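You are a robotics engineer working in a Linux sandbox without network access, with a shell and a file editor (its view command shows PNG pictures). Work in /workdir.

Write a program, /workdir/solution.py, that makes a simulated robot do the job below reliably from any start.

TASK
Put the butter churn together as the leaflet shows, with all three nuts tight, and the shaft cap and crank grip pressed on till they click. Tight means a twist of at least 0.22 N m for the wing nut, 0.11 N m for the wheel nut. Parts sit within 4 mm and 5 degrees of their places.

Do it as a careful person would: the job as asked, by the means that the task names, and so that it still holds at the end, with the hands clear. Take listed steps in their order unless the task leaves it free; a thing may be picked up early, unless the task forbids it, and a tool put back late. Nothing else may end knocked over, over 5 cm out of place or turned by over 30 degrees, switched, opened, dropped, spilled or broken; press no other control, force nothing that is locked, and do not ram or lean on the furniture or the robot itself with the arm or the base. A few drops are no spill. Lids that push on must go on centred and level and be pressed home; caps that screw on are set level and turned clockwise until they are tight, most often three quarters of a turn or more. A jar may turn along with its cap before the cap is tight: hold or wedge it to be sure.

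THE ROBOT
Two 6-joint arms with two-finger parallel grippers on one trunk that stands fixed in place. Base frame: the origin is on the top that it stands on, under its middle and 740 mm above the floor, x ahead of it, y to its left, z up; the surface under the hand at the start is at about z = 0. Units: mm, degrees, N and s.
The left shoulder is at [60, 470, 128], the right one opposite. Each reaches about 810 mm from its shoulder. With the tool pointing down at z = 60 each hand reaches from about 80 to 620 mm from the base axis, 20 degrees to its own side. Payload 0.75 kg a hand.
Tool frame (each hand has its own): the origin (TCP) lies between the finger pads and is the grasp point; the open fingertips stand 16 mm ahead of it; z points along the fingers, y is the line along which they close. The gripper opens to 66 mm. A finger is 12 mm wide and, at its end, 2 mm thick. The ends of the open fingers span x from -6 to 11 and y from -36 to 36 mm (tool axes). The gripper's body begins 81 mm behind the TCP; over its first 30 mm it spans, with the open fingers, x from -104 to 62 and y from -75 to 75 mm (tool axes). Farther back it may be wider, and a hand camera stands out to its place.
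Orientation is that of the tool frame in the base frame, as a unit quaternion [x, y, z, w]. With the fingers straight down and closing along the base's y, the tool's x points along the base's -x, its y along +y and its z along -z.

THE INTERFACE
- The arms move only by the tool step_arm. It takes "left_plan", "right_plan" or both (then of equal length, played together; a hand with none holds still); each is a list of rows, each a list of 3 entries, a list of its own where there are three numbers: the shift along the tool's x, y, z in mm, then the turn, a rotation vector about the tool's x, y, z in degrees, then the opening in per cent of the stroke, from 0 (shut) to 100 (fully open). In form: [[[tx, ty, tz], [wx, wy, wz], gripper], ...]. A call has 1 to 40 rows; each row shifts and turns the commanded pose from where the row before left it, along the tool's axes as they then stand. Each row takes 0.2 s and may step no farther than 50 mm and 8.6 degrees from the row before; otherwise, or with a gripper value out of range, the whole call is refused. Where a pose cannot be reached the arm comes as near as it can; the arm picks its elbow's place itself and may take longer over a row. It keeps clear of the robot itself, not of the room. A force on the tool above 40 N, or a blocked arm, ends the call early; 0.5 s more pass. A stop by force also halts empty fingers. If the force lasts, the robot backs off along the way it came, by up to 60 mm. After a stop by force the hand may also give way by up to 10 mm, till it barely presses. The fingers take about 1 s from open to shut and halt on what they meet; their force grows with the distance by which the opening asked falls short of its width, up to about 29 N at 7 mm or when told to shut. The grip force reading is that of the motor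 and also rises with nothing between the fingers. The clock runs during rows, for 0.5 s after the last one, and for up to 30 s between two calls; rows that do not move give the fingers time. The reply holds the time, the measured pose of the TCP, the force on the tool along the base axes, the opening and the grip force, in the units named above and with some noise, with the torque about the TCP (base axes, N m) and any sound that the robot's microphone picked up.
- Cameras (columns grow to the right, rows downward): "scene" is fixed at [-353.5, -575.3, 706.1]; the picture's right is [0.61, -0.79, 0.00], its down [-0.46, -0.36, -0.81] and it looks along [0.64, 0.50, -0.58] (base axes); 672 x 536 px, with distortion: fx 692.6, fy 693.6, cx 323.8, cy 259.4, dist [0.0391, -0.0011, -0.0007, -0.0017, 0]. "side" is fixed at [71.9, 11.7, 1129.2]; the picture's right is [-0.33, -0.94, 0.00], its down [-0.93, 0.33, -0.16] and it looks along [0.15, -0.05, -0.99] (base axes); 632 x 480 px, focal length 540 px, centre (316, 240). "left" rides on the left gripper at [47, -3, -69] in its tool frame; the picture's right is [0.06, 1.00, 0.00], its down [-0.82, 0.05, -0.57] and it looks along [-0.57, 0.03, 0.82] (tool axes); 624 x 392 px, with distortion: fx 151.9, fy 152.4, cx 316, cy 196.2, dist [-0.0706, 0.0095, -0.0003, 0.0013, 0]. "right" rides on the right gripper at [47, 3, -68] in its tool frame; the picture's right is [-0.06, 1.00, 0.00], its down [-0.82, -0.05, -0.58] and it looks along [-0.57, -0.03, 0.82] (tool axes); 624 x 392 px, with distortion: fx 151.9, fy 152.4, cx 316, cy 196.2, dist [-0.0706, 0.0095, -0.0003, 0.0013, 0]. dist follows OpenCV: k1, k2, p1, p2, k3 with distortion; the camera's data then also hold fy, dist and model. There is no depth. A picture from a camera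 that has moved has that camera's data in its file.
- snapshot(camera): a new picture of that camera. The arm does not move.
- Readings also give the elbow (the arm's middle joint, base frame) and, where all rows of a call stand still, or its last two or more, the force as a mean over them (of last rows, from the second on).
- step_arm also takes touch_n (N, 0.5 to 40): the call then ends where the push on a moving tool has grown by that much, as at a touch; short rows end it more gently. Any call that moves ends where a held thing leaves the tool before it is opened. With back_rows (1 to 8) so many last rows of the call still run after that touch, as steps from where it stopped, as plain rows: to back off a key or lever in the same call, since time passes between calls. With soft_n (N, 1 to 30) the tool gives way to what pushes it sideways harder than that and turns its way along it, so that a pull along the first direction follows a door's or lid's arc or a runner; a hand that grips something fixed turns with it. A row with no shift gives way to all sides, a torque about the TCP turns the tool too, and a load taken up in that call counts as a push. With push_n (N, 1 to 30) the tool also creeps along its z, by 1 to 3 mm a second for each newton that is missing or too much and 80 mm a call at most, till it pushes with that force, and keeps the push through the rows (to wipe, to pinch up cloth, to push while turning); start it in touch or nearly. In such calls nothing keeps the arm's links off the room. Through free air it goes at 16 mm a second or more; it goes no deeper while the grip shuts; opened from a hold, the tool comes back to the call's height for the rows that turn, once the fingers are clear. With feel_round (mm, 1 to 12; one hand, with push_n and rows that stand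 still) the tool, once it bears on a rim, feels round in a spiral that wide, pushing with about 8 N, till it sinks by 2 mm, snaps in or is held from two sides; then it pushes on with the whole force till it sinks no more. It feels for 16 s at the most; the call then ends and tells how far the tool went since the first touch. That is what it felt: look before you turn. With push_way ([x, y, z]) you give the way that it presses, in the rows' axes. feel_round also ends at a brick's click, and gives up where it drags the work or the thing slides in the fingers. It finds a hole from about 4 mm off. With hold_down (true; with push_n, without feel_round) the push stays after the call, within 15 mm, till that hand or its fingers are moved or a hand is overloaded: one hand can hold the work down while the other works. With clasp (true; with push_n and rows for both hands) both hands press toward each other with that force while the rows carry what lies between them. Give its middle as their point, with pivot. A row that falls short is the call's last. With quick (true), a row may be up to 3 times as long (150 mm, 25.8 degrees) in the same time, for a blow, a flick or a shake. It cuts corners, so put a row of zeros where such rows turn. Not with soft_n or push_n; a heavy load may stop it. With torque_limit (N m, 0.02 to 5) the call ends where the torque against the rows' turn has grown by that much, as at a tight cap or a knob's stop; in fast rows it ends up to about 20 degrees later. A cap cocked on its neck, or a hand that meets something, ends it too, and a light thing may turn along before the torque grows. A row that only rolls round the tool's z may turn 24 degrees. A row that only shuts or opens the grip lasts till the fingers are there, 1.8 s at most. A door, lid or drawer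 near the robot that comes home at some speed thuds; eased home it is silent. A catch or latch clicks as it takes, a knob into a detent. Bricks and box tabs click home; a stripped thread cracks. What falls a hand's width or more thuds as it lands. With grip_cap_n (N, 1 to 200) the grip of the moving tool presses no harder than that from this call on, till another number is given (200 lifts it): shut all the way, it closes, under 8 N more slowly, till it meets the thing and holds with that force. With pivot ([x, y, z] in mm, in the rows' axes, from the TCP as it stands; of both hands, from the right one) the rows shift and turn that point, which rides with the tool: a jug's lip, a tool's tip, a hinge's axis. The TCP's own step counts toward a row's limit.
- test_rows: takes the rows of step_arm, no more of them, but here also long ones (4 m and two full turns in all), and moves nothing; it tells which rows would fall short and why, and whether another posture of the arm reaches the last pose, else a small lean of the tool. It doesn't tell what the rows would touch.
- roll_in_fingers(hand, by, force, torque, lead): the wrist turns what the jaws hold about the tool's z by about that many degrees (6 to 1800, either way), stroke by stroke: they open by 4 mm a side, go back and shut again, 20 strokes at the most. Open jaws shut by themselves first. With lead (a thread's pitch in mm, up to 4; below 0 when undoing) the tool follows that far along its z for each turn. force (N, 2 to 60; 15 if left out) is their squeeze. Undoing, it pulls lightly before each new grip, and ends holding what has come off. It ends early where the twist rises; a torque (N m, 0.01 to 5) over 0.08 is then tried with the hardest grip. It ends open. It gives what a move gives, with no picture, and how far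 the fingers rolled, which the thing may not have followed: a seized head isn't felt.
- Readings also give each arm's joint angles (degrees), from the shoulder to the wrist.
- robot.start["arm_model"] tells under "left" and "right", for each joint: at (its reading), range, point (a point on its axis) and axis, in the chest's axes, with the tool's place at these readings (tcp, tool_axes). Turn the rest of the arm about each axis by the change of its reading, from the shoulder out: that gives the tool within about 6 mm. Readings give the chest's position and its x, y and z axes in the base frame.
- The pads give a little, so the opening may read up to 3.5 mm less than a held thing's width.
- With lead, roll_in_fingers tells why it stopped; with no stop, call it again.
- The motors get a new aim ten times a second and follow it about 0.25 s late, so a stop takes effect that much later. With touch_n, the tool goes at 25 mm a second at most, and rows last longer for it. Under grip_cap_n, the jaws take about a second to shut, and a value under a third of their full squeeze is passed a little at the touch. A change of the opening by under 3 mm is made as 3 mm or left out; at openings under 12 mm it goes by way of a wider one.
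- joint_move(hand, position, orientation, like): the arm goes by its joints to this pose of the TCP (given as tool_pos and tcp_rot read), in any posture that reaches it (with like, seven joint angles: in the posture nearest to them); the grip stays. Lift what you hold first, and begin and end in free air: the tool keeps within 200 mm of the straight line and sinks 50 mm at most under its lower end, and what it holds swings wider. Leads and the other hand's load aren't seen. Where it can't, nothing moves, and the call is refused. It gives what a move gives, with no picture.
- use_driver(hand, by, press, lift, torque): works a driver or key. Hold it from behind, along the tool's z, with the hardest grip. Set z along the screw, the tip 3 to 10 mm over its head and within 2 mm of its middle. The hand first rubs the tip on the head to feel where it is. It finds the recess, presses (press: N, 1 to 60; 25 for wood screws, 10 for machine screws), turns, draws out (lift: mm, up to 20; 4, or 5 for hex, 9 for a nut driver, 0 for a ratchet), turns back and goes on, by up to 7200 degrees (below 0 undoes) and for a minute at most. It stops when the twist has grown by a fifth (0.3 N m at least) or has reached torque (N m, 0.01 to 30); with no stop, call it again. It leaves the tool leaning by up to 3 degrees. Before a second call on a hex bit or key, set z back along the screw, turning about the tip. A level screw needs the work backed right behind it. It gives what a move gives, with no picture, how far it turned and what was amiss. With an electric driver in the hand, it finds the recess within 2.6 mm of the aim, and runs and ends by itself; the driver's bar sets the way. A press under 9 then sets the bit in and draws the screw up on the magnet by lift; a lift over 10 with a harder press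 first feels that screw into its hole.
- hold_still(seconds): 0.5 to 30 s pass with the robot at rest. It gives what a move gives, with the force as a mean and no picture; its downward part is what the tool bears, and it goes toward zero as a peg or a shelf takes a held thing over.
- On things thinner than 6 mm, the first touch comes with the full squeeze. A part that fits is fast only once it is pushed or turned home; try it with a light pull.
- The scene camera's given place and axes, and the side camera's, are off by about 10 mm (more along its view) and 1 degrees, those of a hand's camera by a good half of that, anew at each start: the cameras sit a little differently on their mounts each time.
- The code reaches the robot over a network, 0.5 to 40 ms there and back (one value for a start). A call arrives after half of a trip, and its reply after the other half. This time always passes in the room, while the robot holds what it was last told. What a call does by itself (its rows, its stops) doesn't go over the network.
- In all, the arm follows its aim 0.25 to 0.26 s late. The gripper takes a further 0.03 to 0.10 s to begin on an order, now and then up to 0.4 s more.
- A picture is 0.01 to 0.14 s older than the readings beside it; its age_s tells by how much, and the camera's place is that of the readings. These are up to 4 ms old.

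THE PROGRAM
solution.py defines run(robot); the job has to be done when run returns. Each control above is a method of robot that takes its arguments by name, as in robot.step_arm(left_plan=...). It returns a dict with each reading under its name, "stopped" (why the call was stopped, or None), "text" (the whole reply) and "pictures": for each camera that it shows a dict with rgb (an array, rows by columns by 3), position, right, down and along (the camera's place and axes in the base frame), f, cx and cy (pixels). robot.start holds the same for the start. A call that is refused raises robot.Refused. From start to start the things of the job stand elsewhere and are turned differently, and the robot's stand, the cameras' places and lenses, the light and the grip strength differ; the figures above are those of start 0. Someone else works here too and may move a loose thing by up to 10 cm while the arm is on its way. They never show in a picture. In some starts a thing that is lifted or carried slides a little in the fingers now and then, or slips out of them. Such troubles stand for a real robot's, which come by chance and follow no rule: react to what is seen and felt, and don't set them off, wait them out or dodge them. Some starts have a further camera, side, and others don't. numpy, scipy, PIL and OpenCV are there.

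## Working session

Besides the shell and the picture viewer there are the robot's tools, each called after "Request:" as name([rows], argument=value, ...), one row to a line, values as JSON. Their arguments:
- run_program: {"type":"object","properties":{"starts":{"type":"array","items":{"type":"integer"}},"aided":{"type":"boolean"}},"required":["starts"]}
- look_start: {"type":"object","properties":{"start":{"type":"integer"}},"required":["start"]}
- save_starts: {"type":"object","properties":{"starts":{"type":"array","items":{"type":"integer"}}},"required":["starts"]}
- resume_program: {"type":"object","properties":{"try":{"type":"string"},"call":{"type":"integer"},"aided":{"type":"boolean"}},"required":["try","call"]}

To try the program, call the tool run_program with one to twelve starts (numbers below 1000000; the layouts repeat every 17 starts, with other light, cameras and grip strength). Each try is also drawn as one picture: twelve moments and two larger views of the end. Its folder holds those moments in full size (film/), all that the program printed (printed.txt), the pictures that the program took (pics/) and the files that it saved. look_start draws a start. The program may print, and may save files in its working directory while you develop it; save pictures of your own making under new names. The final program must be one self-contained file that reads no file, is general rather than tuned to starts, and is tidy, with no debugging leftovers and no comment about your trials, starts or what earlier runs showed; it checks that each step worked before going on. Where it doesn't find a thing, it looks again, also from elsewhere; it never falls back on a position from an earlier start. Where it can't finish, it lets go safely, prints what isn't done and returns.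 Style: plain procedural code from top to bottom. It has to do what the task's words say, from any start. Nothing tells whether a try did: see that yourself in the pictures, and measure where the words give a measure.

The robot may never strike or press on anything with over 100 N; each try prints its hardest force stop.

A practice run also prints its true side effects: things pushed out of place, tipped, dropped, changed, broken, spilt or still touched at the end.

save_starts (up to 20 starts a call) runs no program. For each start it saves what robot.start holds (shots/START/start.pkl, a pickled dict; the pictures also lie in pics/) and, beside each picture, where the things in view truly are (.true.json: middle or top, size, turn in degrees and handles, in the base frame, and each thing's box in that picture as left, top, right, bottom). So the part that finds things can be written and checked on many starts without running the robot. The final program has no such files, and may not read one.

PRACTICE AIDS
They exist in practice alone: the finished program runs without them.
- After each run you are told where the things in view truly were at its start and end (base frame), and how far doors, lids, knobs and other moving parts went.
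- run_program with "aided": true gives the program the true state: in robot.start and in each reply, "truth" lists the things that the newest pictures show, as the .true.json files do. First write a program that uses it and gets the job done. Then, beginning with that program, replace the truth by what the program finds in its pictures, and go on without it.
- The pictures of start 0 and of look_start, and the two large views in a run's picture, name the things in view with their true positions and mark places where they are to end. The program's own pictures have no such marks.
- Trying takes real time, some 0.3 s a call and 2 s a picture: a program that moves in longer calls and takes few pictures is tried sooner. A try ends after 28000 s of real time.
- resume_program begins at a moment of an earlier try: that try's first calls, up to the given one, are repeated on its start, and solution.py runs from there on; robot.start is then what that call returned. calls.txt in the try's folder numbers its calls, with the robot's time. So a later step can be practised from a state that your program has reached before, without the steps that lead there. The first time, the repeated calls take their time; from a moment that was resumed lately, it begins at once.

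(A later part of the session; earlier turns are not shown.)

```bash
cd /workdir; cat src/b_calib.py src/d_shapes.py src/e_fit.py
```

```text
# ---------------------------------------------------------------- calibration on the grain of the table

CELL = 2.5
MAP_CORNER = np.array([-420.0, -760.0])
MAP = np.dstack(np.meshgrid(np.arange(MAP_CORNER[0], 800, CELL), np.arange(MAP_CORNER[1], 760, CELL), [0.0],
                            indexing="ij")).astype(np.float32)
ERROR_SPREAD = np.r_[3, 1, 2, 3, 3, 3, 2, 2, 2, 0.3, 0.3, 0.35, 0.35, 0.35, 6, 6, 6]


def map_pixels(points):
    return (points[..., 1::-1] - MAP_CORNER[::-1]) / CELL


def find_table(view):
    """Marks the pixels that show bare table, and measures the table's colour."""
    logs = np.log(blur(view.rgb.astype(np.float32), 1.0) + 4)
    light = logs.mean(2)
    hue = logs - light[..., None]
    slope = np.hypot(cv2.Sobel(light, cv2.CV_32F, 1, 0), cv2.Sobel(light, cv2.CV_32F, 0, 1)) / 8
    spots = MAP[::4, ::4].reshape(-1, 3)
    spots = spots[(norm(spots - view.eye) < 1.5 * view.eye[2] + 60) & (norm(spots - [300, 0, 0]) < 560)]
    pixels = project(view, spots)
    pixels = pixels[sample(slope, pixels, 1) < 0.02]
    if len(pixels) < 20:
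        pixels = np.argwhere(slope < 0.02)[::7, ::-1]
    lights, hues = sample(light, pixels), sample(hue, pixels)
    plain = (lights > np.percentile(lights, 85) - 0.7) & (norm(hues) < np.percentile(norm(hues), 25) + 0.15)
    if not plain.any():
        plain[:] = True
    view.table_light, view.table_hue = np.median(lights[plain]), np.median(hues[plain], 0)
    bare = (abs(light - view.table_light) < 0.6) & (norm(hue - view.table_hue) < 0.06) & (slope < 0.024)
    view.bare = cv2.morphologyEx(bare.astype(np.uint8), cv2.MORPH_OPEN, np.ones((5, 5), np.uint8))


def table_grain(view):
    """The fine pattern of the table as the view shows it, laid out on the map, and where it is known."""
    pixels = project(view, MAP)
    pixels[norm(MAP - view.eye) > 2.2 * view.eye[2]] = -9
    known = cv2.erode(view.bare, np.ones((5, 5), np.uint8)).astype(np.float32)
    known = (sample(known, pixels) > 0.99).astype(np.float32)
    light = sample(np.log(view.rgb.astype(np.float32).mean(2) + 4), pixels)
    grain = masked_blur(light, known, 0.9) - masked_blur(light, known, 4.5)
    return np.clip(grain, -0.04, 0.04) * known, known


def match_grain(first, second, reach, half=12):
    """Pairs of table points, as two views place them, that show the same patch of grain."""
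    (a, a_known), (b, b_known) = first, second
    size, edge = 2 * half + 1, half + reach
    shared = cv2.blur(a_known * b_known, (size, size))[edge:-edge:half + 4, edge:-edge:half + 4]
    pairs = []
    for i, j in np.argwhere(shared > 0.7) * (half + 4) + edge:
        inner, outer = np.s_[i - half:i + half + 1, j - half:j + half + 1], np.s_[i - edge:i + edge + 1, j - edge:j + edge + 1]
        sums = [cv2.matchTemplate(u, v, cv2.TM_CCORR) for u, v in (
            (b[outer], a[inner]), (b[outer] ** 2, a_known[inner]), (b_known[outer], a[inner] ** 2))]
        score = sums[0] / np.sqrt(np.maximum(sums[1], 2e-3) * np.maximum(sums[2], 2e-3))
        u, v = np.unravel_index(score.argmax(), score.shape)
        if score[u, v] > 0.55 and 0 < u < 2 * reach and 0 < v < 2 * reach:
            pairs.append([[i, j], [i + u - reach + peak_offset(score[u - 1:u + 2, v]),
                                   j + v - reach + peak_offset(score[u, v - 1:v + 2])]])
    pairs = np.array(pairs, float).reshape(-1, 2, 2) * CELL + MAP_CORNER
    return np.concatenate([pairs, np.zeros((len(pairs), 2, 1))], 2)


def peak_offset(three):
    return 0.5 * (three[0] - three[2]) / np.minimum(three[0] + three[2] - 2 * three[1], -1e-9)


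def calibrate(views, rounds):
    """Finds both arms' errors from the table patches that several views share; gives the median misfit in mm."""
    for reach, partners in rounds:
        grains = [table_grain(view) for view in views]
        coarse = np.array([known[::6, ::6].ravel() for _, known in grains])
        overlap = coarse @ coarse.T
        couples = set()
        for i, view in enumerate(views):
            own = [j for j in np.argsort(-overlap[i]) if j != i and views[j].arm is view.arm]
            other = [j for j in np.argsort(-overlap[i]) if views[j].arm is not view.arm]
            couples |= {(min(i, j), max(i, j)) for j in own[:2 * partners:2] + other[:partners // 2]}
        links = []
        for i, j in sorted(couples):
            pairs = match_grain(grains[i], grains[j], reach)
            if len(pairs) > 3:
                links.append([(views[k], camera_rays(views[k], project(views[k], pairs[:, n])))
                              for n, k in enumerate((i, j))])
        if len(links) < len(views) / 2:
            raise Trouble("the table shows too little grain to calibrate on")

        def misfit(x):
            for view in views:
                place_camera(view, x[:17] if view.arm is world.arms[0] else x[17:])
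            gaps = [on_level(*one) - on_level(*two) for one, two in links]
            return np.concatenate(gaps)[:, :2]

        spread = np.tile(ERROR_SPREAD, 2)
        x = np.concatenate([arm.errors for arm in world.arms])
        for scale in (reach, reach / 2, reach / 4, reach / 4):
            weight = 1 / np.sqrt(1 + (norm(misfit(x))[:, None] / scale) ** 2) / 2
            x = least_squares(lambda y: np.r_[(weight * misfit(y)).ravel(), y / spread], x, max_nfev=3).x
        gap = np.median(norm(misfit(x)))
        for arm, errors in zip(world.arms, (x[:17], x[17:])):
            arm.errors = errors
    for arm in world.arms:
        arm.p, arm.axes = true_pose(arm, arm.q)
    return gap


# ---------------------------------------------------------------- the parts' shapes

def circle(radius, at=(0, 0)):
    a = np.linspace(0, 2 * np.pi, 97)[:-1]
    return np.c_[np.cos(a), np.sin(a)] * radius + at


def rounded(length, width, corner=0.0):
    """Outline of a rectangle with round corners."""
    quarter = circle(corner)[:25:4] + [length / 2 - corner, width / 2 - corner]
    return np.vstack([quarter, quarter[::-1] * [-1, 1], -quarter, quarter[::-1] * [1, -1]])


def repeated(piece, count):
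    """Outline made of a piece that repeats round the middle."""
    return np.vstack([np.array(piece) @ rot_z(360 * k / count)[:2, :2].T for k in range(count)])


def filled(outlines, cell):
    """A raster of the area within some outlines, with the origin in its middle."""
    half = int(max(abs(o).max() for o in outlines) / cell) + 3
    raster = np.zeros((2 * half + 1, 2 * half + 1), np.uint8)
    for outline in outlines:
        cv2.fillPoly(raster, [np.round((outline[:, ::-1] / cell + half) * 16).astype(np.int32)], 1, shift=4)
    return raster, half


def joined(*outlines):
    raster, half = filled(outlines, 0.1)
    contour = cv2.findContours(raster, cv2.RETR_EXTERNAL, cv2.CHAIN_APPROX_NONE)[0][0]
    return (cv2.approxPolyDP(contour, 1.2, True)[:, 0, ::-1] - half) * 0.1


def slab(outline, low, high, hole=False, axes=np.eye(3), rims=(True, True)):
    """An outline drawn out between two heights."""
    raster, half = filled([outline], 0.25)
    depth = cv2.distanceTransform(raster, cv2.DIST_L2, 3) - cv2.distanceTransform(1 - raster, cv2.DIST_L2, 3)
    return Record(outline=outline, low=low, high=high, hole=hole, axes=axes, rims=rims, depth=depth * 0.25, half=half,
                  profile=None)


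def turned(profile, at=(0, 0), hole=False, rims=(True, True)):
    """A round piece, from its radius at rising heights."""
    profile = np.array(profile, float)
    return Record(profile=profile, at=np.array(at, float), low=profile[0, 0], high=profile[-1, 0], hole=hole,
                  axes=np.eye(3), rims=rims)


def disc(radius, low, high, at=(0, 0), hole=False, rims=(True, True)):
    return turned([(low, radius), (high, radius)], at, hole, rims)


def depth_in(piece, points):
    """How far points lie inside a piece; negative outside."""
    local = points @ piece.axes
    if piece.profile is None:
        index = np.clip(np.round(local[:, :2] / 0.25).astype(int) + piece.half, 0, 2 * piece.half)
        across = piece.depth[index[:, 0], index[:, 1]]
    else:
        across = np.interp(local[:, 2], *piece.profile.T) - norm(local[:, :2] - piece.at)
    return across if piece.hole else np.minimum(across, np.minimum(local[:, 2] - piece.low, piece.high - local[:, 2]))


def inside(shape, points):
    solid = np.zeros(len(points), bool)
    near = np.flatnonzero((norm(points[:, :2]) < shape.radius) & (points[:, 2] > 0) & (points[:, 2] < shape.height))
    points = points[near]
    for piece in shape.pieces:
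        if piece.hole:
            solid[near] &= ~((depth_in(piece, points) > -0.4) & (points[:, 2] >= piece.low) & (points[:, 2] <= piece.high))
        else:
            solid[near] |= depth_in(piece, points) > 0.4
    return solid


def along_outline(outline, spacing):
    """Evenly spaced points of an outline, with its direction there."""
    closed = np.vstack([outline, outline[:1]])
    run = np.r_[0, np.cumsum(norm(np.diff(closed, axis=0)))]
    marks = np.arange(0.4, run[-1] - 0.3, spacing)
    ahead, behind = (np.c_[np.interp(marks + d, run, closed[:, 0]), np.interp(marks + d, run, closed[:, 1])] for d in (0.3, -0.3))
    return (ahead + behind) / 2, (ahead - behind) / norm(ahead - behind)[:, None]


def make_shape(pieces, spacing, period=0, clear=False):
    """A part's edges (point, direction), round flanks (axis point, radius, slope) and balls. period: its symmetry."""
    edges, flanks, balls = [np.zeros((0, 6))], [np.zeros((0, 5))], []
    for piece in pieces:
        round_piece = piece.profile is not None
        rims = [circle(r, piece.at) for r in piece.profile[[0, -1], 1]] if round_piece else [piece.outline] * 2
        for outline, z, shown in zip(rims, (piece.low, piece.high), piece.rims):
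            xy, way = along_outline(outline, min(spacing, np.ptp(outline) / 6))
            if shown:
                edges.append(np.c_[np.c_[xy, np.full(len(xy), z)] @ piece.axes.T, np.c_[way, 0 * way[:, 0]] @ piece.axes.T])
        if piece.hole:
            continue
        levels = np.arange(piece.low + 1, piece.high - 0.9, spacing)
        if round_piece:
            radii = [np.interp(levels + d, *piece.profile.T) for d in (0, 0.5, -0.5)]
            flanks.append(np.c_[np.tile(piece.at, (len(levels), 1)), levels, radii[0], radii[1] - radii[2]])
        elif len(piece.outline) == 4:
            edges += [np.c_[np.tile(corner, (len(levels), 1)), levels, np.tile(UP, (len(levels), 1))] for corner in piece.outline]
        widest = circle(piece.profile[:, 1].max(), piece.at) if round_piece else piece.outline
        if np.ptp(widest, axis=0).max() < 16:
            balls.append(rod((*widest.mean(0), piece.low + 2), (*widest.mean(0), piece.high - 2), np.ptp(widest[:, 0]) / 2))
        else:
            xy = along_outline(widest, 7)[0]
            for z in np.arange(piece.high - 1, piece.low, -14):
                balls.append(np.c_[np.c_[xy, np.full(len(xy), z)] @ piece.axes.T, np.full(len(xy), 1.5)])
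    edges, balls = np.vstack(edges), np.vstack(balls)
    return Record(pieces=pieces, clear=clear, edges=edges, flanks=np.vstack(flanks), balls=balls, period=period,
                  radius=(norm(balls[:, :2]) + balls[:, 3]).max() + 2.5, height=max((p.high for p in pieces if p.axes[2, 2] > 0.9)) + 10)


def square(side):
    return repeated([(side / 2, side / 2)], 4)


def gear(teeth, root, tip, root_width, middle_width, tip_width):
    flank = np.array([(root, root_width / 2), (0.45 * root + 0.55 * tip, middle_width / 2), (tip, tip_width / 2)])
    return repeated(np.vstack([flank * [1, -1], flank[::-1]]), teeth)


STUD, AXLE, CORK_HOLE, CRANK = 72.0, 50.0, -33.0, 29.0
TOP, BOTTOM, NEITHER = (False, True), (True, False), (False, False)


def make_shapes():
    ends = ((STUD, 0), (-STUD, 0))
    wing = np.array([(7.5, 3), (15.7, 6.2), (18, 15.5), (17.2, 18.2), (14, 19.8), (10.5, 19.4), (6.5, 11)])
    return {
        "base": make_shape([slab(rounded(190, 130, 14), 0, 10), disc(59, 10, 15.5, rims=TOP), disc(55, 10, 15.5, hole=True, rims=TOP)]
                           + [piece for at in ends for piece in (
                               disc(7, 10, 13, at, rims=TOP), disc(3.7, 13, 148, at, rims=TOP))], 5, 180),
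        "jar": make_shape([disc(52, 0, 112), disc(49, 4, 112, hole=True, rims=TOP), disc(11, 4, 31.5, rims=TOP),
                           disc(6.6, 30, 31.5, hole=True, rims=TOP)], 5, clear=True),
        "holder": make_shape([disc(22, 0, 26)], 3),
        "shaft": make_shape([disc(3.5, 0, 25, rims=BOTTOM), disc(9, 25, 29), slab(square(8), 29, 94, rims=NEITHER),
                             disc(3.5, 96, 136, rims=NEITHER), slab(square(5), 136, 151, rims=NEITHER),
                             disc(2, 152, 158, rims=TOP)], 2, 90),
        "paddle": make_shape([slab(repeated([(10.8, -3), (40.8, -3), (40.8, 3), (10.8, 3), (10.8, 10.8)], 4), 0, 30),
                              slab(square(8.7), 0, 30, hole=True, rims=TOP)], 3, 90),
        "seal": make_shape([disc(48, 0, 11, rims=BOTTOM), disc(55, 11, 14), disc(43.4, 0, 14, hole=True)], 4),
        "lid": make_shape([slab(joined(circle(58.3), rounded(172, 30, 8), circle(15, (0, AXLE))), 0, 14), disc(12, 14, 26),
                           disc(3.7, 14, 47, (0, AXLE)), disc(2.7, 47, 55, (0, AXLE), rims=TOP), disc(3.9, 0, 26, hole=True, rims=TOP),
                           disc(9.6, 0, 14, (0, CORK_HOLE), True, TOP)] + [disc(4.6, 0, 14, at, True, TOP) for at in ends], 4, 360),
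        "wing nut": make_shape([disc(7.8, 0, 11.3), slab(wing, -2, 2, axes=rot_x(90)), slab(wing * [-1, 1], -2, 2, axes=rot_x(90)),
                                disc(4.4, 0, 11.3, hole=True)], 1.2, 180),
        "cork": make_shape([turned([(0, 8.2), (2, 9.2), (11, 9.2)], rims=BOTTOM), disc(12.9, 11, 25.3)], 1.5),
        "pinion": make_shape([slab(gear(10, 9, 13.8, 3.8, 3, 1.5) @ rot_z(18)[:2, :2].T, 0, 9.7), disc(8, 9.7, 16, rims=TOP),
                              slab(square(5.9), 0, 16, hole=True, rims=TOP)], 1.2, 180),
        "cap": make_shape([turned([(0, 8), (12.5, 8), (14.2, 7.2)])], 1.2),
        "spacer": make_shape([disc(9.4, 0, 12), disc(4.4, 0, 12, hole=True)], 1.2),
        "wheel": make_shape([slab(gear(32, 35.5, 40.3, 5, 3.4, 1.4) @ rot_z(5.625)[:2, :2].T, 0, 10, rims=TOP), disc(11, 10, 19),
                             disc(7, 10, 12, (CRANK, 0), rims=TOP), disc(2.8, 12, 27, (CRANK, 0), rims=TOP),
                             disc(3.9, 0, 19, hole=True, rims=TOP)], 2, 360),
        "wheel nut": make_shape([disc(7.8, 0, 11, rims=BOTTOM), slab(repeated([polar(12.2, 0)[:2], polar(11, 22.5)[:2]], 8), 11, 21.5)], 1.2, 45),
        "grip": make_shape([turned([(0, 7.5), (24, 7.5), (29, 8.5), (36, 10.2), (42, 10.3), (45.5, 9.5), (47.5, 7.5), (48, 5)], rims=BOTTOM),
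                            disc(3.5, 0, 15, hole=True, rims=BOTTOM)], 1.5),
        "wheel from afar": make_shape([disc(38.5, 0, 10, rims=TOP), disc(11, 10, 19), disc(7, 10, 12, (CRANK, 0), rims=TOP),
                                       disc(2.8, 12, 27, (CRANK, 0), rims=TOP)], 3, 360),
        "pinion from afar": make_shape([disc(12.3, 0, 9.7), disc(8, 9.7, 16, rims=TOP)], 2),
        "wheel nut from afar": make_shape([disc(7.8, 0, 11, rims=BOTTOM), disc(11.7, 11, 21.5)], 2),
        "crank pin": make_shape([disc(7, 10, 12, (CRANK, 0), rims=TOP), disc(2.8, 12, 27, (CRANK, 0), rims=TOP)], 1, 360),
        "shaft's top": make_shape([slab(square(5), 136, 151, rims=NEITHER), disc(2, 152, 158, rims=TOP)], 1, 90),
        "pinion's hole": make_shape([disc(8, 9.7, 16, rims=NEITHER), slab(square(5.9), 0, 16, hole=True, rims=TOP)], 0.5, 90),
    }


# ---------------------------------------------------------------- fitting shapes to the edges in pictures

RAY_STEPS = np.r_[0.8, 1.6, 2.5, 4:30:2, 30:130:5]
ON_TABLE = np.array([1, 1, 0, 0, 0, 1.0])


def edge_maps(view):
    """The products of the picture's colour slopes, in units of its noise."""
    if not hasattr(view, "slopes"):
        image = blur(np.sqrt(view.rgb.astype(np.float32) + 3), 0.8)
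        grey = image.mean(2, keepdims=True)
        image = grey + 1.6 * (image - grey)
        du, dv = cv2.Scharr(image, cv2.CV_32F, 1, 0), cv2.Scharr(image, cv2.CV_32F, 0, 1)
        slopes = np.dstack([(du * du).sum(2), (du * dv).sum(2), (dv * dv).sum(2)])
        noise = np.percentile(slopes[..., 0] + slopes[..., 2], 35)
        view.slopes = slopes / np.float32(max(noise, 3.0))
    return view.slopes


def unseen(view, points, solids):
    """Which points are off the picture, or behind the fingers or some solids (shape, place, axes)."""
    pixels = project(view, points)
    hidden = (pixels < 3).any(1) | (pixels > np.array(view.rgb.shape[1::-1]) - 4).any(1)
    way = view.eye - points
    length = norm(way)[:, None]
    marks = (points[:, None] + (way / length)[:, None] * np.minimum(RAY_STEPS, length)[..., None]).reshape(-1, 3)
    for shape, p, axes in solids:
        if not shape.clear:
            hidden |= inside(shape, (marks - p) @ axes).reshape(len(points), -1).any(1)
    x, y, z = np.moveaxis((view.eye - (way / length)[:, None] * np.minimum(np.arange(16, 110, 3), length)[..., None] - view.p) @ view.axes, 2, 0)
    back, out = 16 - z, abs(y) - view.opening / 2
    return hidden | ((back > -1.5) & (abs(x - PAD) < 6.5 + 0.25 * back) & (out > -0.7) & (out < 4.5 + 0.27 * back)).any(1)


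def seen_edges(view, shape, p, axes, others=()):
    """Points and directions, in the part's axes, of the edges that this view should show."""
    eye = (view.eye - p) @ axes
    points, ways = [shape.edges[:, :3]], [shape.edges[:, 3:]]
    middle, radius, slope = shape.flanks[:, :3], shape.flanks[:, 3], shape.flanks[:, 4]
    to_eye = eye - middle
    cosine = (radius + slope * to_eye[:, 2]) / np.maximum(norm(to_eye[:, :2]), 1e-6)
    shows = abs(cosine) < 0.9
    for side in (1, -1):
        a = np.arctan2(to_eye[shows, 1], to_eye[shows, 0]) + side * np.arccos(cosine[shows])
        out = np.c_[np.cos(a), np.sin(a), 0 * a]
        points.append(middle[shows] + out * radius[shows, None])
        ways.append(UP + out * slope[shows, None])
    points, ways = np.vstack(points), np.vstack(ways)
    solids = [(shape, p, axes)] + [(part.shape, part.p, part.axes) for part in others]
    shown = ~unseen(view, points @ axes.T + p, solids)
    return points[shown], ways[shown]


def edge_tracks(views, shape, p, axes, others, pivot, basis):
    """For each view: pixels and normals of the edges, and how the pixels move with the part's six freedoms."""
    tracks = []
    for view in views:
        points, ways = seen_edges(view, shape, p, axes, others)
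        points, ways = points @ axes.T + p, ways @ axes.T
        pixels = project(view, points)
        tangent = project(view, points + 0.1 * ways) - pixels
        scale = 0.1 * view.matrix[0, 0] / norm(points - view.eye)
        long = norm(tangent) > 0.3 * scale
        points, pixels, tangent = points[long], pixels[long], tangent[long] / norm(tangent[long])[:, None]
        shifts = [0.1 * b for b in basis.T] + [np.cross(0.1 * DEG * b, points - pivot) for b in basis.T]
        motion = np.stack([project(view, points + s) - pixels for s in shifts], 2) / 0.1
        if len(points):
            tracks.append((edge_maps(view), pixels, tangent[:, ::-1] * [1, -1], motion))
    return tracks


def across_edges(slopes, pixels, normals):
    """Squared slope across and along the edges, at pixels (..., edge, 2)."""
    s = sample(slopes, pixels)
    u, v = normals.T
    across = s[..., 0] * u * u + 2 * s[..., 1] * u * v + s[..., 2] * v * v
    return np.maximum(across, 0), np.maximum(s[..., 0] + s[..., 2] - across, 0)


def edge_support(tracks, steps):
    """How well the pictures bear out the edges, from 0 to about 1, after each of these steps."""
    total, count = 0, 0
    for slopes, pixels, normals, motion in tracks:
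        some = np.s_[::max(len(pixels) * len(steps) // 400000, 1)]
        shifted = pixels[some] + np.einsum("nuk,hk->hnu", motion[some], steps)
        across, along = across_edges(slopes, shifted, normals[some])
        support = (across - along) / (across + along + 6) * (0.6 + 0.4 * across / (across + 150))
        total, count = total + support.mean(1) * len(pixels), count + len(pixels)
    return total / max(count, 1) + np.zeros(len(steps))


def edge_misfits(tracks, reach):
    """Distance to the picture's edge along each normal, its weight, and how it changes with the six freedoms."""
    offsets = np.arange(-reach - 1, reach + 1.1, 0.5)
    misfits, weights, changes = [], [], []
    for slopes, pixels, normals, motion in tracks:
        across, along = across_edges(slopes, pixels + offsets[:, None, None] * normals, normals)
        strength = np.sqrt(across)
        peaks = (strength[2:-2] >= strength[1:-3]) & (strength[2:-2] > strength[3:-1]) & (across[2:-2] > along[2:-2])
        merit = peaks * np.sqrt(strength[2:-2]) * np.exp(-0.5 * (offsets[2:-2, None] / (0.6 * reach)) ** 2)
        best, each = merit.argmax(0) + 2, np.arange(len(pixels))
        three = [strength[best + d, each] for d in (-2, 0, 2)]
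        misfits.append(offsets[best] + np.clip(peak_offset(three), -0.5, 0.5))
        weights.append((merit.max(0) > 0) * three[1] ** 2 / (three[1] ** 2 + 12))
        changes.append(np.einsum("nu,nuk->nk", normals, motion))
    return np.concatenate(misfits), np.concatenate(weights), np.vstack(changes)


def fit(views, shape, p, axes, spread, others=(), pivot=None, basis=np.eye(3), search=True):
    """Fits a shape to the views, starting from a pose that is known to within spread (3 mm, 3 degrees along basis).

    Gives place, axes and the edges' support."""
    spread, total = np.array(spread, float), np.zeros(6)
    pivot = p if pivot is None else pivot
    widest = 3 + spread[3:].argmax()
    if spread[widest] > 10:
        angles = np.linspace(-1, 1, 2 * int(spread[widest] / 14 + 0.5) + 1)
        turns = [rot(a * spread[widest] * basis[:, widest - 3]) for a in angles]
        spread[widest] = 6
        fits = [fit(views, shape, pivot + turn @ (p - pivot), turn @ axes, spread, others, pivot, basis) for turn in turns]
        return fits[int(np.argmax([support for _, _, support in fits] - 0.02 * angles ** 2))]
    free = spread > 0
    dice = np.random.default_rng(0)
    for stage in ((1.0, 0.25) if search else ()) + (None,) * 5:
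        tracks = edge_tracks(views, shape, p, axes, others, pivot, basis)
        if sum(len(track[1]) for track in tracks) < 12:
            return p, axes, 0.0
        if stage:
            steps = dice.uniform(-1.5, 1.5, (1500, 6)) * spread * stage
            for shrink in (0.25, 0.1, 0):
                merit = edge_support(tracks, steps) - 0.01 * (((total + steps)[:, free] / spread[free]) ** 2).sum(1)
                best = steps[np.argsort(-merit)[:10]]
                steps = np.vstack([best, np.repeat(best, 30, 0) + dice.normal(0, shrink * stage, (300, 6)) * spread])
            step = best[0]
        else:
            misfit, weight, change = edge_misfits(tracks, 2)
            step = np.zeros(6)
            for _ in range(3):
                w = weight / (1 + ((misfit - change @ step) / 0.5) ** 2) / 1.5 ** 2
                a = change[:, free]
                step[free] = np.linalg.solve(a.T @ (a * w[:, None]) + np.diag(spread[free] ** -2),
                                             a.T @ (w * misfit) - total[free] / spread[free] ** 2)
        total += step
        turn = rot(basis @ step[3:])
        p, axes, pivot = pivot + turn @ (p - pivot) + basis @ step[:3], turn @ axes, pivot + basis @ step[:3]
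    return p, axes, float(edge_support(tracks, step[None])[0])
```

```bash
cd /workdir; cat src/f_hands.py src/g_handle.py
```

```text
# ---------------------------------------------------------------- fine moves

SWINGING = np.array([1, 0, 0, 1, 0, 1], bool)


def jacobian(q):
    """Shift (mm) and turn (degrees) of the tool for each degree of each joint."""
    p, axes, _ = forward(q)
    moves = [forward(q + 0.01 * unit) for unit in np.eye(6)]
    return np.array([np.r_[p1 - p, rot_vector(axes1 @ axes.T)] for p1, axes1, _ in moves]).T / 0.01


def settle(arm, p, axes, tolerance=0.5, point=np.zeros(3), back=10 * UP, tries=6):
    """Comes to a pose again and again along the same way, till a point of the tool is in place within tolerance.

    Each joint then rests on the same side of its friction, and stays there when the tool goes on along that way."""
    if not within_reach(arm, p, axes, 604, 3):
        raise Trouble("the %s arm does not reach there" % arm.name)
    goal = joints_for(arm, p, axes)
    retreat = np.where(SWINGING, 0, joints_for(arm, p + back, axes) - goal)
    swing = np.where(SWINGING, 0.9, 0)
    if norm(goal - arm.settled[0]) > 25:
        arm.settled = goal, -sag(goal) - SLACK * np.sign(retreat + swing)
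    lead = arm.settled[1]
    for _ in range(tries):
        aim = goal + lead
        drive(arm, [aim + retreat + swing, aim + retreat + swing, aim + retreat, aim + retreat / 2, aim], 6)
        lead = np.clip(lead + 0.8 * (goal - arm.q) + sag(goal), -5, 5) - sag(goal)
        miss = arm.p + arm.axes @ point - p - axes @ point
        along = miss @ back / norm(back)
        if norm(miss) ** 2 - along ** 2 < tolerance ** 2 and abs(along) < 1 + 2 * tolerance:
            break
    arm.settled = goal, lead
    return miss


def shift(arm, by, turn=(0, 0, 0), about=None, step=4.0, still=0, **options):
    """Moves the aim by so much, leaving its lead on the arm as it is; the turn is in base axes, about a point."""
    about = arm.p if about is None else about
    count = int(max(norm(by) / 12, norm(turn) / 7)) + 1
    aims = []
    for t in np.linspace(0, 1, count + 1)[1:]:
        swung = rot(t * np.array(turn, float))
        aims.append(arm.aim - arm.q + joints_for(arm, about + t * np.array(by) + swung @ (arm.p - about), swung @ arm.axes))
    return drive(arm, aims, step, still, **options)


def move_to(arm, p, axes=None, step=20.0):
    """Goes along a straight line."""
    return follow(arm, line_of(arm, arm.p, arm.axes, p, arm.axes if axes is None else axes), step)


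def strain(arm, force, at):
    """How far the joints' aims must lead for the tool to push with a force at a point."""
    return jacobian(arm.q).T @ np.r_[force * 1e-3, np.cross(at - arm.p, force) * 1e-3 * DEG] / DEG / STIFFNESS


# ---------------------------------------------------------------- looking closely

def view_poses(arm, target, toward, distance):
    """Tool poses from which the camera sees the target from that direction, the handiest first."""
    eye, poses = target + distance * toward, []
    out = bearing(target - arm.shoulder)
    for yaw in range(-150, 151, 30):
        for pitch in (0, 20, 40, 60):
            axes = facing(out + yaw, 0)
            axes = rot_z(out) @ rot_y(-pitch) @ rot_z(-out) @ axes
            x, y, z = -toward @ axes @ arm.mount_axes
            p = eye - axes @ (arm.mount + arm.errors[14:17])
            if z > 0.6 and -0.8 < y / z < -0.1 and p[2] > 40 and within_reach(arm, p, axes, 590):
                q = joints_for(arm, p, axes)
                poses.append((abs(q - arm.q) @ [1, 1, 1, 0.5, 0.5, 0.3] + 150 * (1 - z) + 0.3 * abs(q[3]), p, axes))
    return [pose[1:] for pose in sorted(poses, key=lambda pose: pose[0])]


def look_from(arm, target, azimuths, elevations, distances):
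    """A picture of the target from the first of these places that the arm can get to, or None."""
    balls, load = obstacles(arm), load_balls(arm)
    for distance in distances:
        for azimuth in azimuths:
            for elevation in elevations:
                toward = polar(np.cos(elevation * DEG), azimuth, np.sin(elevation * DEG))
                for p, axes in view_poses(arm, target, toward, distance)[:5]:
                    q = joints_for(arm, p, axes)
                    path = clearance(arm, q, balls, load=load) > 16 and route(arm, arm.q, q)
                    if path and not follow(arm, path, 45):
                        if not arm.aim_known:
                            reset_aim(arm)
                        return look(arm)
    return None


def look_round(arm, target, distance, elevations, sides):
    """Pictures of the target from these sides, counted from the side of the arm's shoulder."""
    home = bearing(arm.shoulder - target)
    views = [look_from(arm, target, home + side + np.array([0, 20, -20, -side]), elevations, distance * np.array([1, 1.3, 1.8]))
             for side in sides]
    return [view for view in views if view]


def nearest_arm(p):
    return min(world.arms, key=lambda arm: norm(arm.shoulder - p))


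def park(arm):
    travel(arm, at_height(arm.shoulder + polar(250, 0), 260), facing(0))
    if not arm.aim_known:
        reset_aim(arm)


def make_way(arm):
    """Parks the other arm."""
    for other in world.arms:
        if other is not arm and norm(other.p - other.shoulder - polar(250, 0, 130)) > 40:
            park(other)



# ---------------------------------------------------------------- taking parts and setting them down

# How each upright part is taken: radius and height of the point between the pads, the lowest level for the
# fingertips, the width there, and the bearings of the closing line.
ALL_ROUND = range(0, 180, 15)
GRIPS = {
    "jar": (50.5, 97, 82, 3, range(0, 360, 15)),
    "shaft": (0, 124, 110, 7, ALL_ROUND),
    "paddle": (27, 23, 15, 6, range(0, 360, 90)),
    "seal": (49.2, 12, 3, 11.6, range(0, 360, 15)),
    "lid": (0, 21, 16, 24, ALL_ROUND),
    "wing nut": (0, 9, 5, 15.6, [90]),
    "cork": (0, 19, 13, 26, ALL_ROUND),
    "pinion": (0, 6, 2.5, 26.5, range(18, 180, 36)),
    "cap": (0, 8, 3, 16, ALL_ROUND),
    "spacer": (0, 7, 2.5, 19, ALL_ROUND),
    "wheel": (0, 15, 11.5, 22, ALL_ROUND),
    "wheel nut": (0, 16, 9, 22.6, np.arange(22.5, 180, 45)),
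    "grip": (0, 39, 28, 20.6, ALL_ROUND),
}
# For a part on its side: the height along its axis at which it is taken, and the width there.
LYING_GRIPS = {"wing nut": (15.5, 36), "grip": (38, 20.6)}
# How far the hand can lean over when it stands a part up, and from what tilt the part then rights itself.
LEANS = {"wing nut": (46, 25), "grip": (58, 3)}
PITCHES, LYING_PITCHES, ROLLS = (0, 15, -15, 30, -30), (0, 20, -20, 30, -30, 39, -39), (0, 7, -7)


def named(name, slot=0):
    return [part for part in world.parts if part.name == name][slot]


def upright(part):
    return part.axes[2, 2] > 0.9


def middle(part):
    return part.p + part.axes[:, 2] * (part.shape.height - 10) / 2


def grasps(part, pitches, rolls=(0,)):
    """The ways to take a part: pose of the tool, the point between the pads and the part's width there."""
    if upright(part):
        radius, height, floor, width, bearings = GRIPS[part.name]
        own = bearing(part.axes[:, 0])
        spots = [(part.p + part.axes @ polar(radius, b, height), own + b + 90 * (part.name == "paddle")) for b in bearings]
        floor += part.p[2]
    else:
        height, width = LYING_GRIPS[part.name]
        spots, floor = [(part.p + height * part.axes[:, 2], bearing(part.axes[:, 2]) + 90)], 1.5
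    top = part.p[2] + (part.shape.balls @ np.r_[part.axes[2], 1]).max()
    wings = part.axes[:, 0] * (part.name == "wing nut")
    for point, closing in spots:
        for yaw in (closing + 90, closing - 90):
            slope = 0.8 * np.arcsin(wings[2]) / DEG * np.sign(wings @ polar(1, yaw + 90))
            for pitch in pitches:
                for roll in rolls:
                    axes = rot_z(yaw) @ rot_x(slope + roll) @ facing(0, pitch)
                    tip = floor + 5 * abs(axes[2, 0]) + (width / 2 + 2) * abs(axes[2, 1])
                    beyond = max((point[2] - tip) / -axes[2, 2], 2.5)
                    p = point + axes @ [-PAD, 0, beyond - 16]
                    yield Record(p=p, axes=axes, point=point, width=width, opening=width + 16, pitch=pitch, roll=roll,
                                 rise=max(top - tip, 0) + 16, in_hand=(part.p - p) @ axes, in_hand_axes=axes.T @ part.axes)


def strain_of_pose(arm, p, axes, rise, opening, balls, margin):
    """How awkward it is to come down to a pose from above; None if it cannot be done."""
    if not (within_reach(arm, p, axes, 598) and within_reach(arm, p + rise * UP, axes, 598)):
        return None
    q = joints_for(arm, p, axes)
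    gap = clearance(arm, q, balls, opening)
    if gap > margin:
        gap = min(gap, clearance(arm, joints_for(arm, p + rise * UP, axes), balls, opening))
    if gap < margin:
        return None
    stretch = norm(p - WRIST * axes[:, 2] - arm.shoulder)
    return 0.05 * abs(q[5]) + 0.1 * abs(q[3]) + 0.5 * max(stretch - 575, 0) + 1.5 * max(14 - gap, 0)


def pegs(part):
    """The balls of a part's axle or pin, which the hand must keep off."""
    balls = part.shape.balls
    return balls[(part.name in ("lid", "wheel")) & (balls[:, 2] > 15) & (norm(balls[:, :2]) > 20)]


def ranked_grasps(arm, part, pitches, rolls=(0,)):
    balls, ranked = np.vstack([things(but=part), moved(pegs(part), part.p, part.axes)]), []
    for grasp in grasps(part, pitches, rolls):
        cost = strain_of_pose(arm, grasp.p, grasp.axes, grasp.rise + 10, grasp.opening, balls, 3 if part.p[2] < 9 else 0)
        if cost is not None:
            grasp.cost = cost + 0.6 * abs(grasp.pitch) + 2 * abs(grasp.roll)
            ranked.append(grasp)
    return sorted(ranked, key=lambda grasp: grasp.cost)


def holding_pose(hold, p, axes):
    """The tool's pose that puts a held part at this pose."""
    tool = axes @ hold.in_hand_axes.T
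    return p - tool @ hold.in_hand, tool


def neighbours(part, within=130):
    return [other for other in world.parts if other is not getattr(part, "stands_for", part) and other.found
            and norm((other.p - part.p)[:2]) < within]


def refit(part, views, spread=3.0):
    """Fits a resting part to some views; gives the support. A lying wing nut may have rolled onto a wing."""
    yaw = 2 * spread if part.shape.period or not upright(part) else 0
    roll = 8 * (part.name == "wing nut" and not upright(part))
    part.p, part.axes, support = fit(views, part.shape, part.p, part.axes, [spread, spread, 0, roll, 0, yaw], neighbours(part),
                                     middle(part), rot_z(bearing(part.axes[:, 2])))
    return support


def carry_along(arm):
    """Updates the held part's pose from the tool's."""
    part = arm.held
    part.p, part.axes = arm.p + arm.axes @ part.in_hand, arm.axes @ part.in_hand_axes


def take(arm, part, grasp):
    """Takes a part with the grasp, as it lies now, and lifts it a little."""
    make_way(arm)
    set_fingers(arm, grasp.opening)
    p, axes = holding_pose(grasp, part.p, part.axes)
    travel(arm, p + (grasp.rise + 10) * UP, axes)
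    views = [look(arm)]
    support = refit(part, views)
    note('hover', part.name, arm.name, grasp.pitch, '%.2f' % support)
    if support < 0.2:
        raise Trouble("the %s is not where it was" % part.name)
    p, axes = holding_pose(grasp, part.p, part.axes)
    settle(arm, p + grasp.rise * UP, axes, 0.9, tries=3)
    shift(arm, p - arm.p, step=8)
    if abs(p[2] - arm.p[2]) > 1.2:
        shift(arm, (p[2] - arm.p[2]) * UP)
    part.support = refit(part, views + [look(arm)], 1.5)
    set_fingers(arm, 0)
    note('at grasp', (arm.p - p) @ axes, '%.2f' % part.support, 'opening', arm.opening, grasp.width)
    if not grasp.width - 6 < arm.opening < grasp.width + 4:
        set_fingers(arm, grasp.opening)
        move_to(arm, arm.p + (grasp.rise + 10) * UP)
        raise Trouble("the fingers have not got hold of the %s" % part.name)
    arm.held, part.grasp, part.width, part.in_holder = part, grasp, grasp.width, False
    part.in_hand, part.in_hand_axes = (part.p - arm.p) @ arm.axes, arm.axes.T @ part.axes
    part.pinch = (grasp.point - grasp.p) @ grasp.axes
    part.in_hand[1] = grasp.in_hand[1]
    move_to(arm, arm.p + 30 * UP, step=8)
    part.support = measure_hold(arm, look(arm))


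def measure_hold(arm, view):
    """Finds how the held part sits in the fingers, where it may have slid; gives the support."""
    part = arm.held
    p, axes = view.p + view.axes @ part.in_hand, view.axes @ part.in_hand_axes
    pinch, turns = view.p + view.axes @ part.pinch, part.shape.period > 0 or part.name in ("jar", "seal")
    best = fit([view], part.shape, p, axes, [1.5, 1.5, 0.3, 1.5, 2, 3 * turns], (), pinch, view.axes)
    note('hold', part.name, (best[0] - p) @ view.axes, rot_vector(axes.T @ best[1]) @ part.in_hand_axes.T, best[2])
    if best[2] < 0.85 * part.support:
        slid = fit([view], part.shape, p, axes, [3, 1.5, 3, 3, 22, 6 * turns], (), pinch, view.axes)
        note('  slid?', (slid[0] - p) @ view.axes, rot_vector(axes.T @ slid[1]) @ part.in_hand_axes.T, slid[2], seen(part.name))
        best = slid if slid[2] > best[2] + 0.08 else best
    part.in_hand, part.in_hand_axes = (best[0] - view.p) @ view.axes, view.axes.T @ best[1]
    carry_along(arm)
    return best[2]


def has_slid(part):
    """Tells whether a held part has tilted in the fingers; its grasp is then taken to be as it is now."""
    slid = part.in_hand_axes[:, 2] @ part.grasp.in_hand_axes[:, 2] < np.cos(5 * DEG)
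    if slid:
        part.grasp = Record(**{**vars(part.grasp), "in_hand": part.in_hand, "in_hand_axes": part.in_hand_axes})
    return slid


def relax(arm):
    """Takes the strain out of the arm where it stands."""
    drive(arm, [arm.q - sag(arm.q)], 4)


def let_go(arm):
    part = arm.held
    carry_along(arm)
    relax(arm)
    set_fingers(arm, part.grasp.opening)
    arm.held = None
    move_to(arm, arm.p + (part.grasp.rise + 10) * UP, step=10)


def footprint(part):
    return moved(part.shape.balls, part.p, part.axes) * [1, 1, 0, 1]


def free_spots(part, keep_off):
    """Spots of the table with room for a part, the roomy and near ones first."""
    spots = MAP[::8, ::8].reshape(-1, 3).astype(float)
    reach = np.min([norm((spots - arm.shoulder)[:, :2]) for arm in world.arms], 0)
    spots = np.array([spot for spot in spots[(reach > 240) & (reach < 545)] if cv2.pointPolygonTest(world.table, spot[:2], False) > 0])
    balls = np.vstack([footprint(other) for other in world.parts if other.found and other is not part] + list(keep_off)
                      + [TRUNK[TRUNK[:, 2] < 120] + [0, 0, 0, 25], world.leaflet_balls + [0, 0, 0, 25]])
    spare = np.array([(norm(balls[:, :2] - spot[:2]) - balls[:, 3]).min() for spot in spots])
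    spare -= part.shape.radius if upright(part) else part.shape.height - 10
    order = np.argsort(0.15 * norm(spots - part.p) - np.minimum(spare, 55))
    return spots[order][spare[order] > 14]


def tilt_left(part, grasp):
    """How far from upright a part still is when the hand leans over as far as it can; 90 if it would not stand then."""
    most, steady = LEANS.get(part.name, (46, 15))
    tilt = max(np.arccos(np.clip(-grasp.in_hand_axes[2, 2], -1, 1)) / DEG - most, 0)
    return tilt if tilt < steady else 90


def set_down_poses(part, grasp, spot):
    """Poses of a held part on the table at a spot: upright if it can be, or else as it lay."""
    tilt, way = tilt_left(part, grasp), np.cross(UP, grasp.in_hand_axes[2])
    if tilt < 90:
        spot, axes = spot + 7.6 * np.sin(tilt * DEG) * UP, rot(way / max(norm(way), 1e-9) * tilt)
    else:
        spot, axes = spot + (grasp.p + grasp.axes @ grasp.in_hand)[2] * UP, grasp.axes @ grasp.in_hand_axes
    return [(spot, rot_z(yaw) @ axes) for yaw in range(0, 360, 20)]


def handy_poses(arm, part, grasp, spot, balls):
    """The four handiest poses in which an arm can set a part down at a spot."""
    poses = [(strain_of_pose(arm, *holding_pose(grasp, p, axes), grasp.rise + 14, grasp.opening, balls, 4), n, p, axes)
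             for n, (p, axes) in enumerate(set_down_poses(part, grasp, spot))]
    return [pose[2:] for pose in sorted(pose for pose in poses if pose[0] is not None)[:4]]


def at_rest(part, p, axes):
    """The part as it will rest once it is let go at this pose."""
    if axes[2, 2] > 0.9:
        p, axes = at_height(p, 0), rot_z(bearing(axes[:, 0]))
    return Record(**{**vars(part), "p": p, "axes": axes, "stands_for": part})


def plan_shifting(part, spots, suits):
    """An arm and a grasp with which a part can be brought to one of the spots so that it suits there, and its pose."""
    choices = [(tilt_left(part, grasp) // 8, grasp.cost, arm.name, n, arm, grasp) for arm in world.arms
               for n, grasp in enumerate(ranked_grasps(arm, part, PITCHES if upright(part) else LYING_PITCHES, ROLLS))]
    balls, tried = things(but=part), {}
    for *_, arm, grasp in sorted(choices):
        kind = arm.name, grasp.pitch, grasp.roll, round(grasp.in_hand_axes[0, 2])
        tried[kind] = tried.get(kind, 0) + 1
        if tried[kind] > 2:
            continue
        for spot in [spot for spot in spots if norm((spot - arm.shoulder)[:2]) < 585 + 3 * abs(grasp.pitch)][:25]:
            for p, axes in handy_poses(arm, part, grasp, spot, balls):
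                if suits(at_rest(part, p, axes)):
                    return arm, grasp, p, axes
    return None


def set_down(arm, p, axes):
    """Sets the held part down on the table at a pose, and looks where it has come to rest."""
    part = arm.held
    tool = holding_pose(part.grasp, p, axes)[1]
    travel(arm, p - tool @ part.in_hand + 30 * UP, tool)
    measure_hold(arm, look(arm))
    if has_slid(part):
        raise Trouble("the %s has slid in the fingers" % part.name)
    tool_p = p - tool @ part.in_hand
    settle(arm, tool_p + 14 * UP, tool, 2, tries=1)
    shift(arm, (tool_p[2] - arm.p[2] - 2) * UP)
    note('set down', arm.p - tool_p, arm.force)
    let_go(arm)
    rest = at_rest(part, p, axes)
    part.p, part.axes = at_height(part.p, rest.p[2]), rest.axes
    support = refit(part, [look(arm)], 4)
    note('rests', part.p, '%.2f' % support, seen(part.name))


def shift_part(part, arm, grasp, p, axes):
    """Takes a part and sets it down elsewhere on the table."""
    note('shift', part.name, arm.name, grasp.pitch, grasp.roll, part.p, '->', p, axes[:, 2])
    take(arm, part, grasp)
    set_down(arm, p, axes)


def put_back(arm):
    """Sets the held part down on a free spot near by."""
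    part, base = arm.held, named("base")
    carry_along(arm)
    if norm((part.p - base.p)[:2]) < 90:
        follow(arm, raised(arm, arm.q, arm.p[2] + max(190 - part.p[2], 15)) or [arm.q], 8)
    measure_hold(arm, look(arm))
    has_slid(part)
    balls = things()
    for spot in free_spots(part, [np.array([np.r_[base.p, 110]])]):
        for p, axes in handy_poses(arm, part, part.grasp, spot, balls):
            if route(arm, arm.q, joints_for(arm, *holding_pose(part.grasp, p + 30 * UP, axes)), 7):
                note('put back', part.name, p)
                return set_down(arm, p, axes)
    raise Trouble("there is no room to set the %s down" % part.name)


def clear_away(part, keep_off):
    """Sets a part down out of the way, within the working arm's reach if it can be."""
    examine(part)
    spots = free_spots(part, keep_off)
    plan = (plan_shifting(part, [spot for spot in spots if norm((spot - world.worker.shoulder)[:2]) < 550], lambda rest: True)
            or plan_shifting(part, spots, lambda rest: True))
    if plan:
        shift_part(part, *plan)
    return bool(plan)


def can_be_taken(part):
    """Whether a hand can take a part so that it can then stand upright."""
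    pitches = (0, 15, -15) if upright(part) else LYING_PITCHES
    return any(tilt_left(part, grasp) < 90 for arm in world.arms for grasp in ranked_grasps(arm, part, pitches, ROLLS))


def make_room(part):
    """Clears away a loose part that keeps the hands from this one; tells whether there was one."""
    loose = sorted((other for other in neighbours(part) if other.name in GRIPS and not other.fitted and not other.in_holder),
                   key=lambda other: norm(other.p - part.p))
    for group in [[other] for other in loose] + [loose]:
        everything, world.parts = world.parts, [other for other in world.parts if not any(other is one for one in group)]
        freed = can_be_taken(part)
        world.parts = everything
        if freed and any(clear_away(other, [np.array([np.r_[part.p, 90], np.r_[named("base").p, 140]])]) for other in group):
            return True
    return False
```

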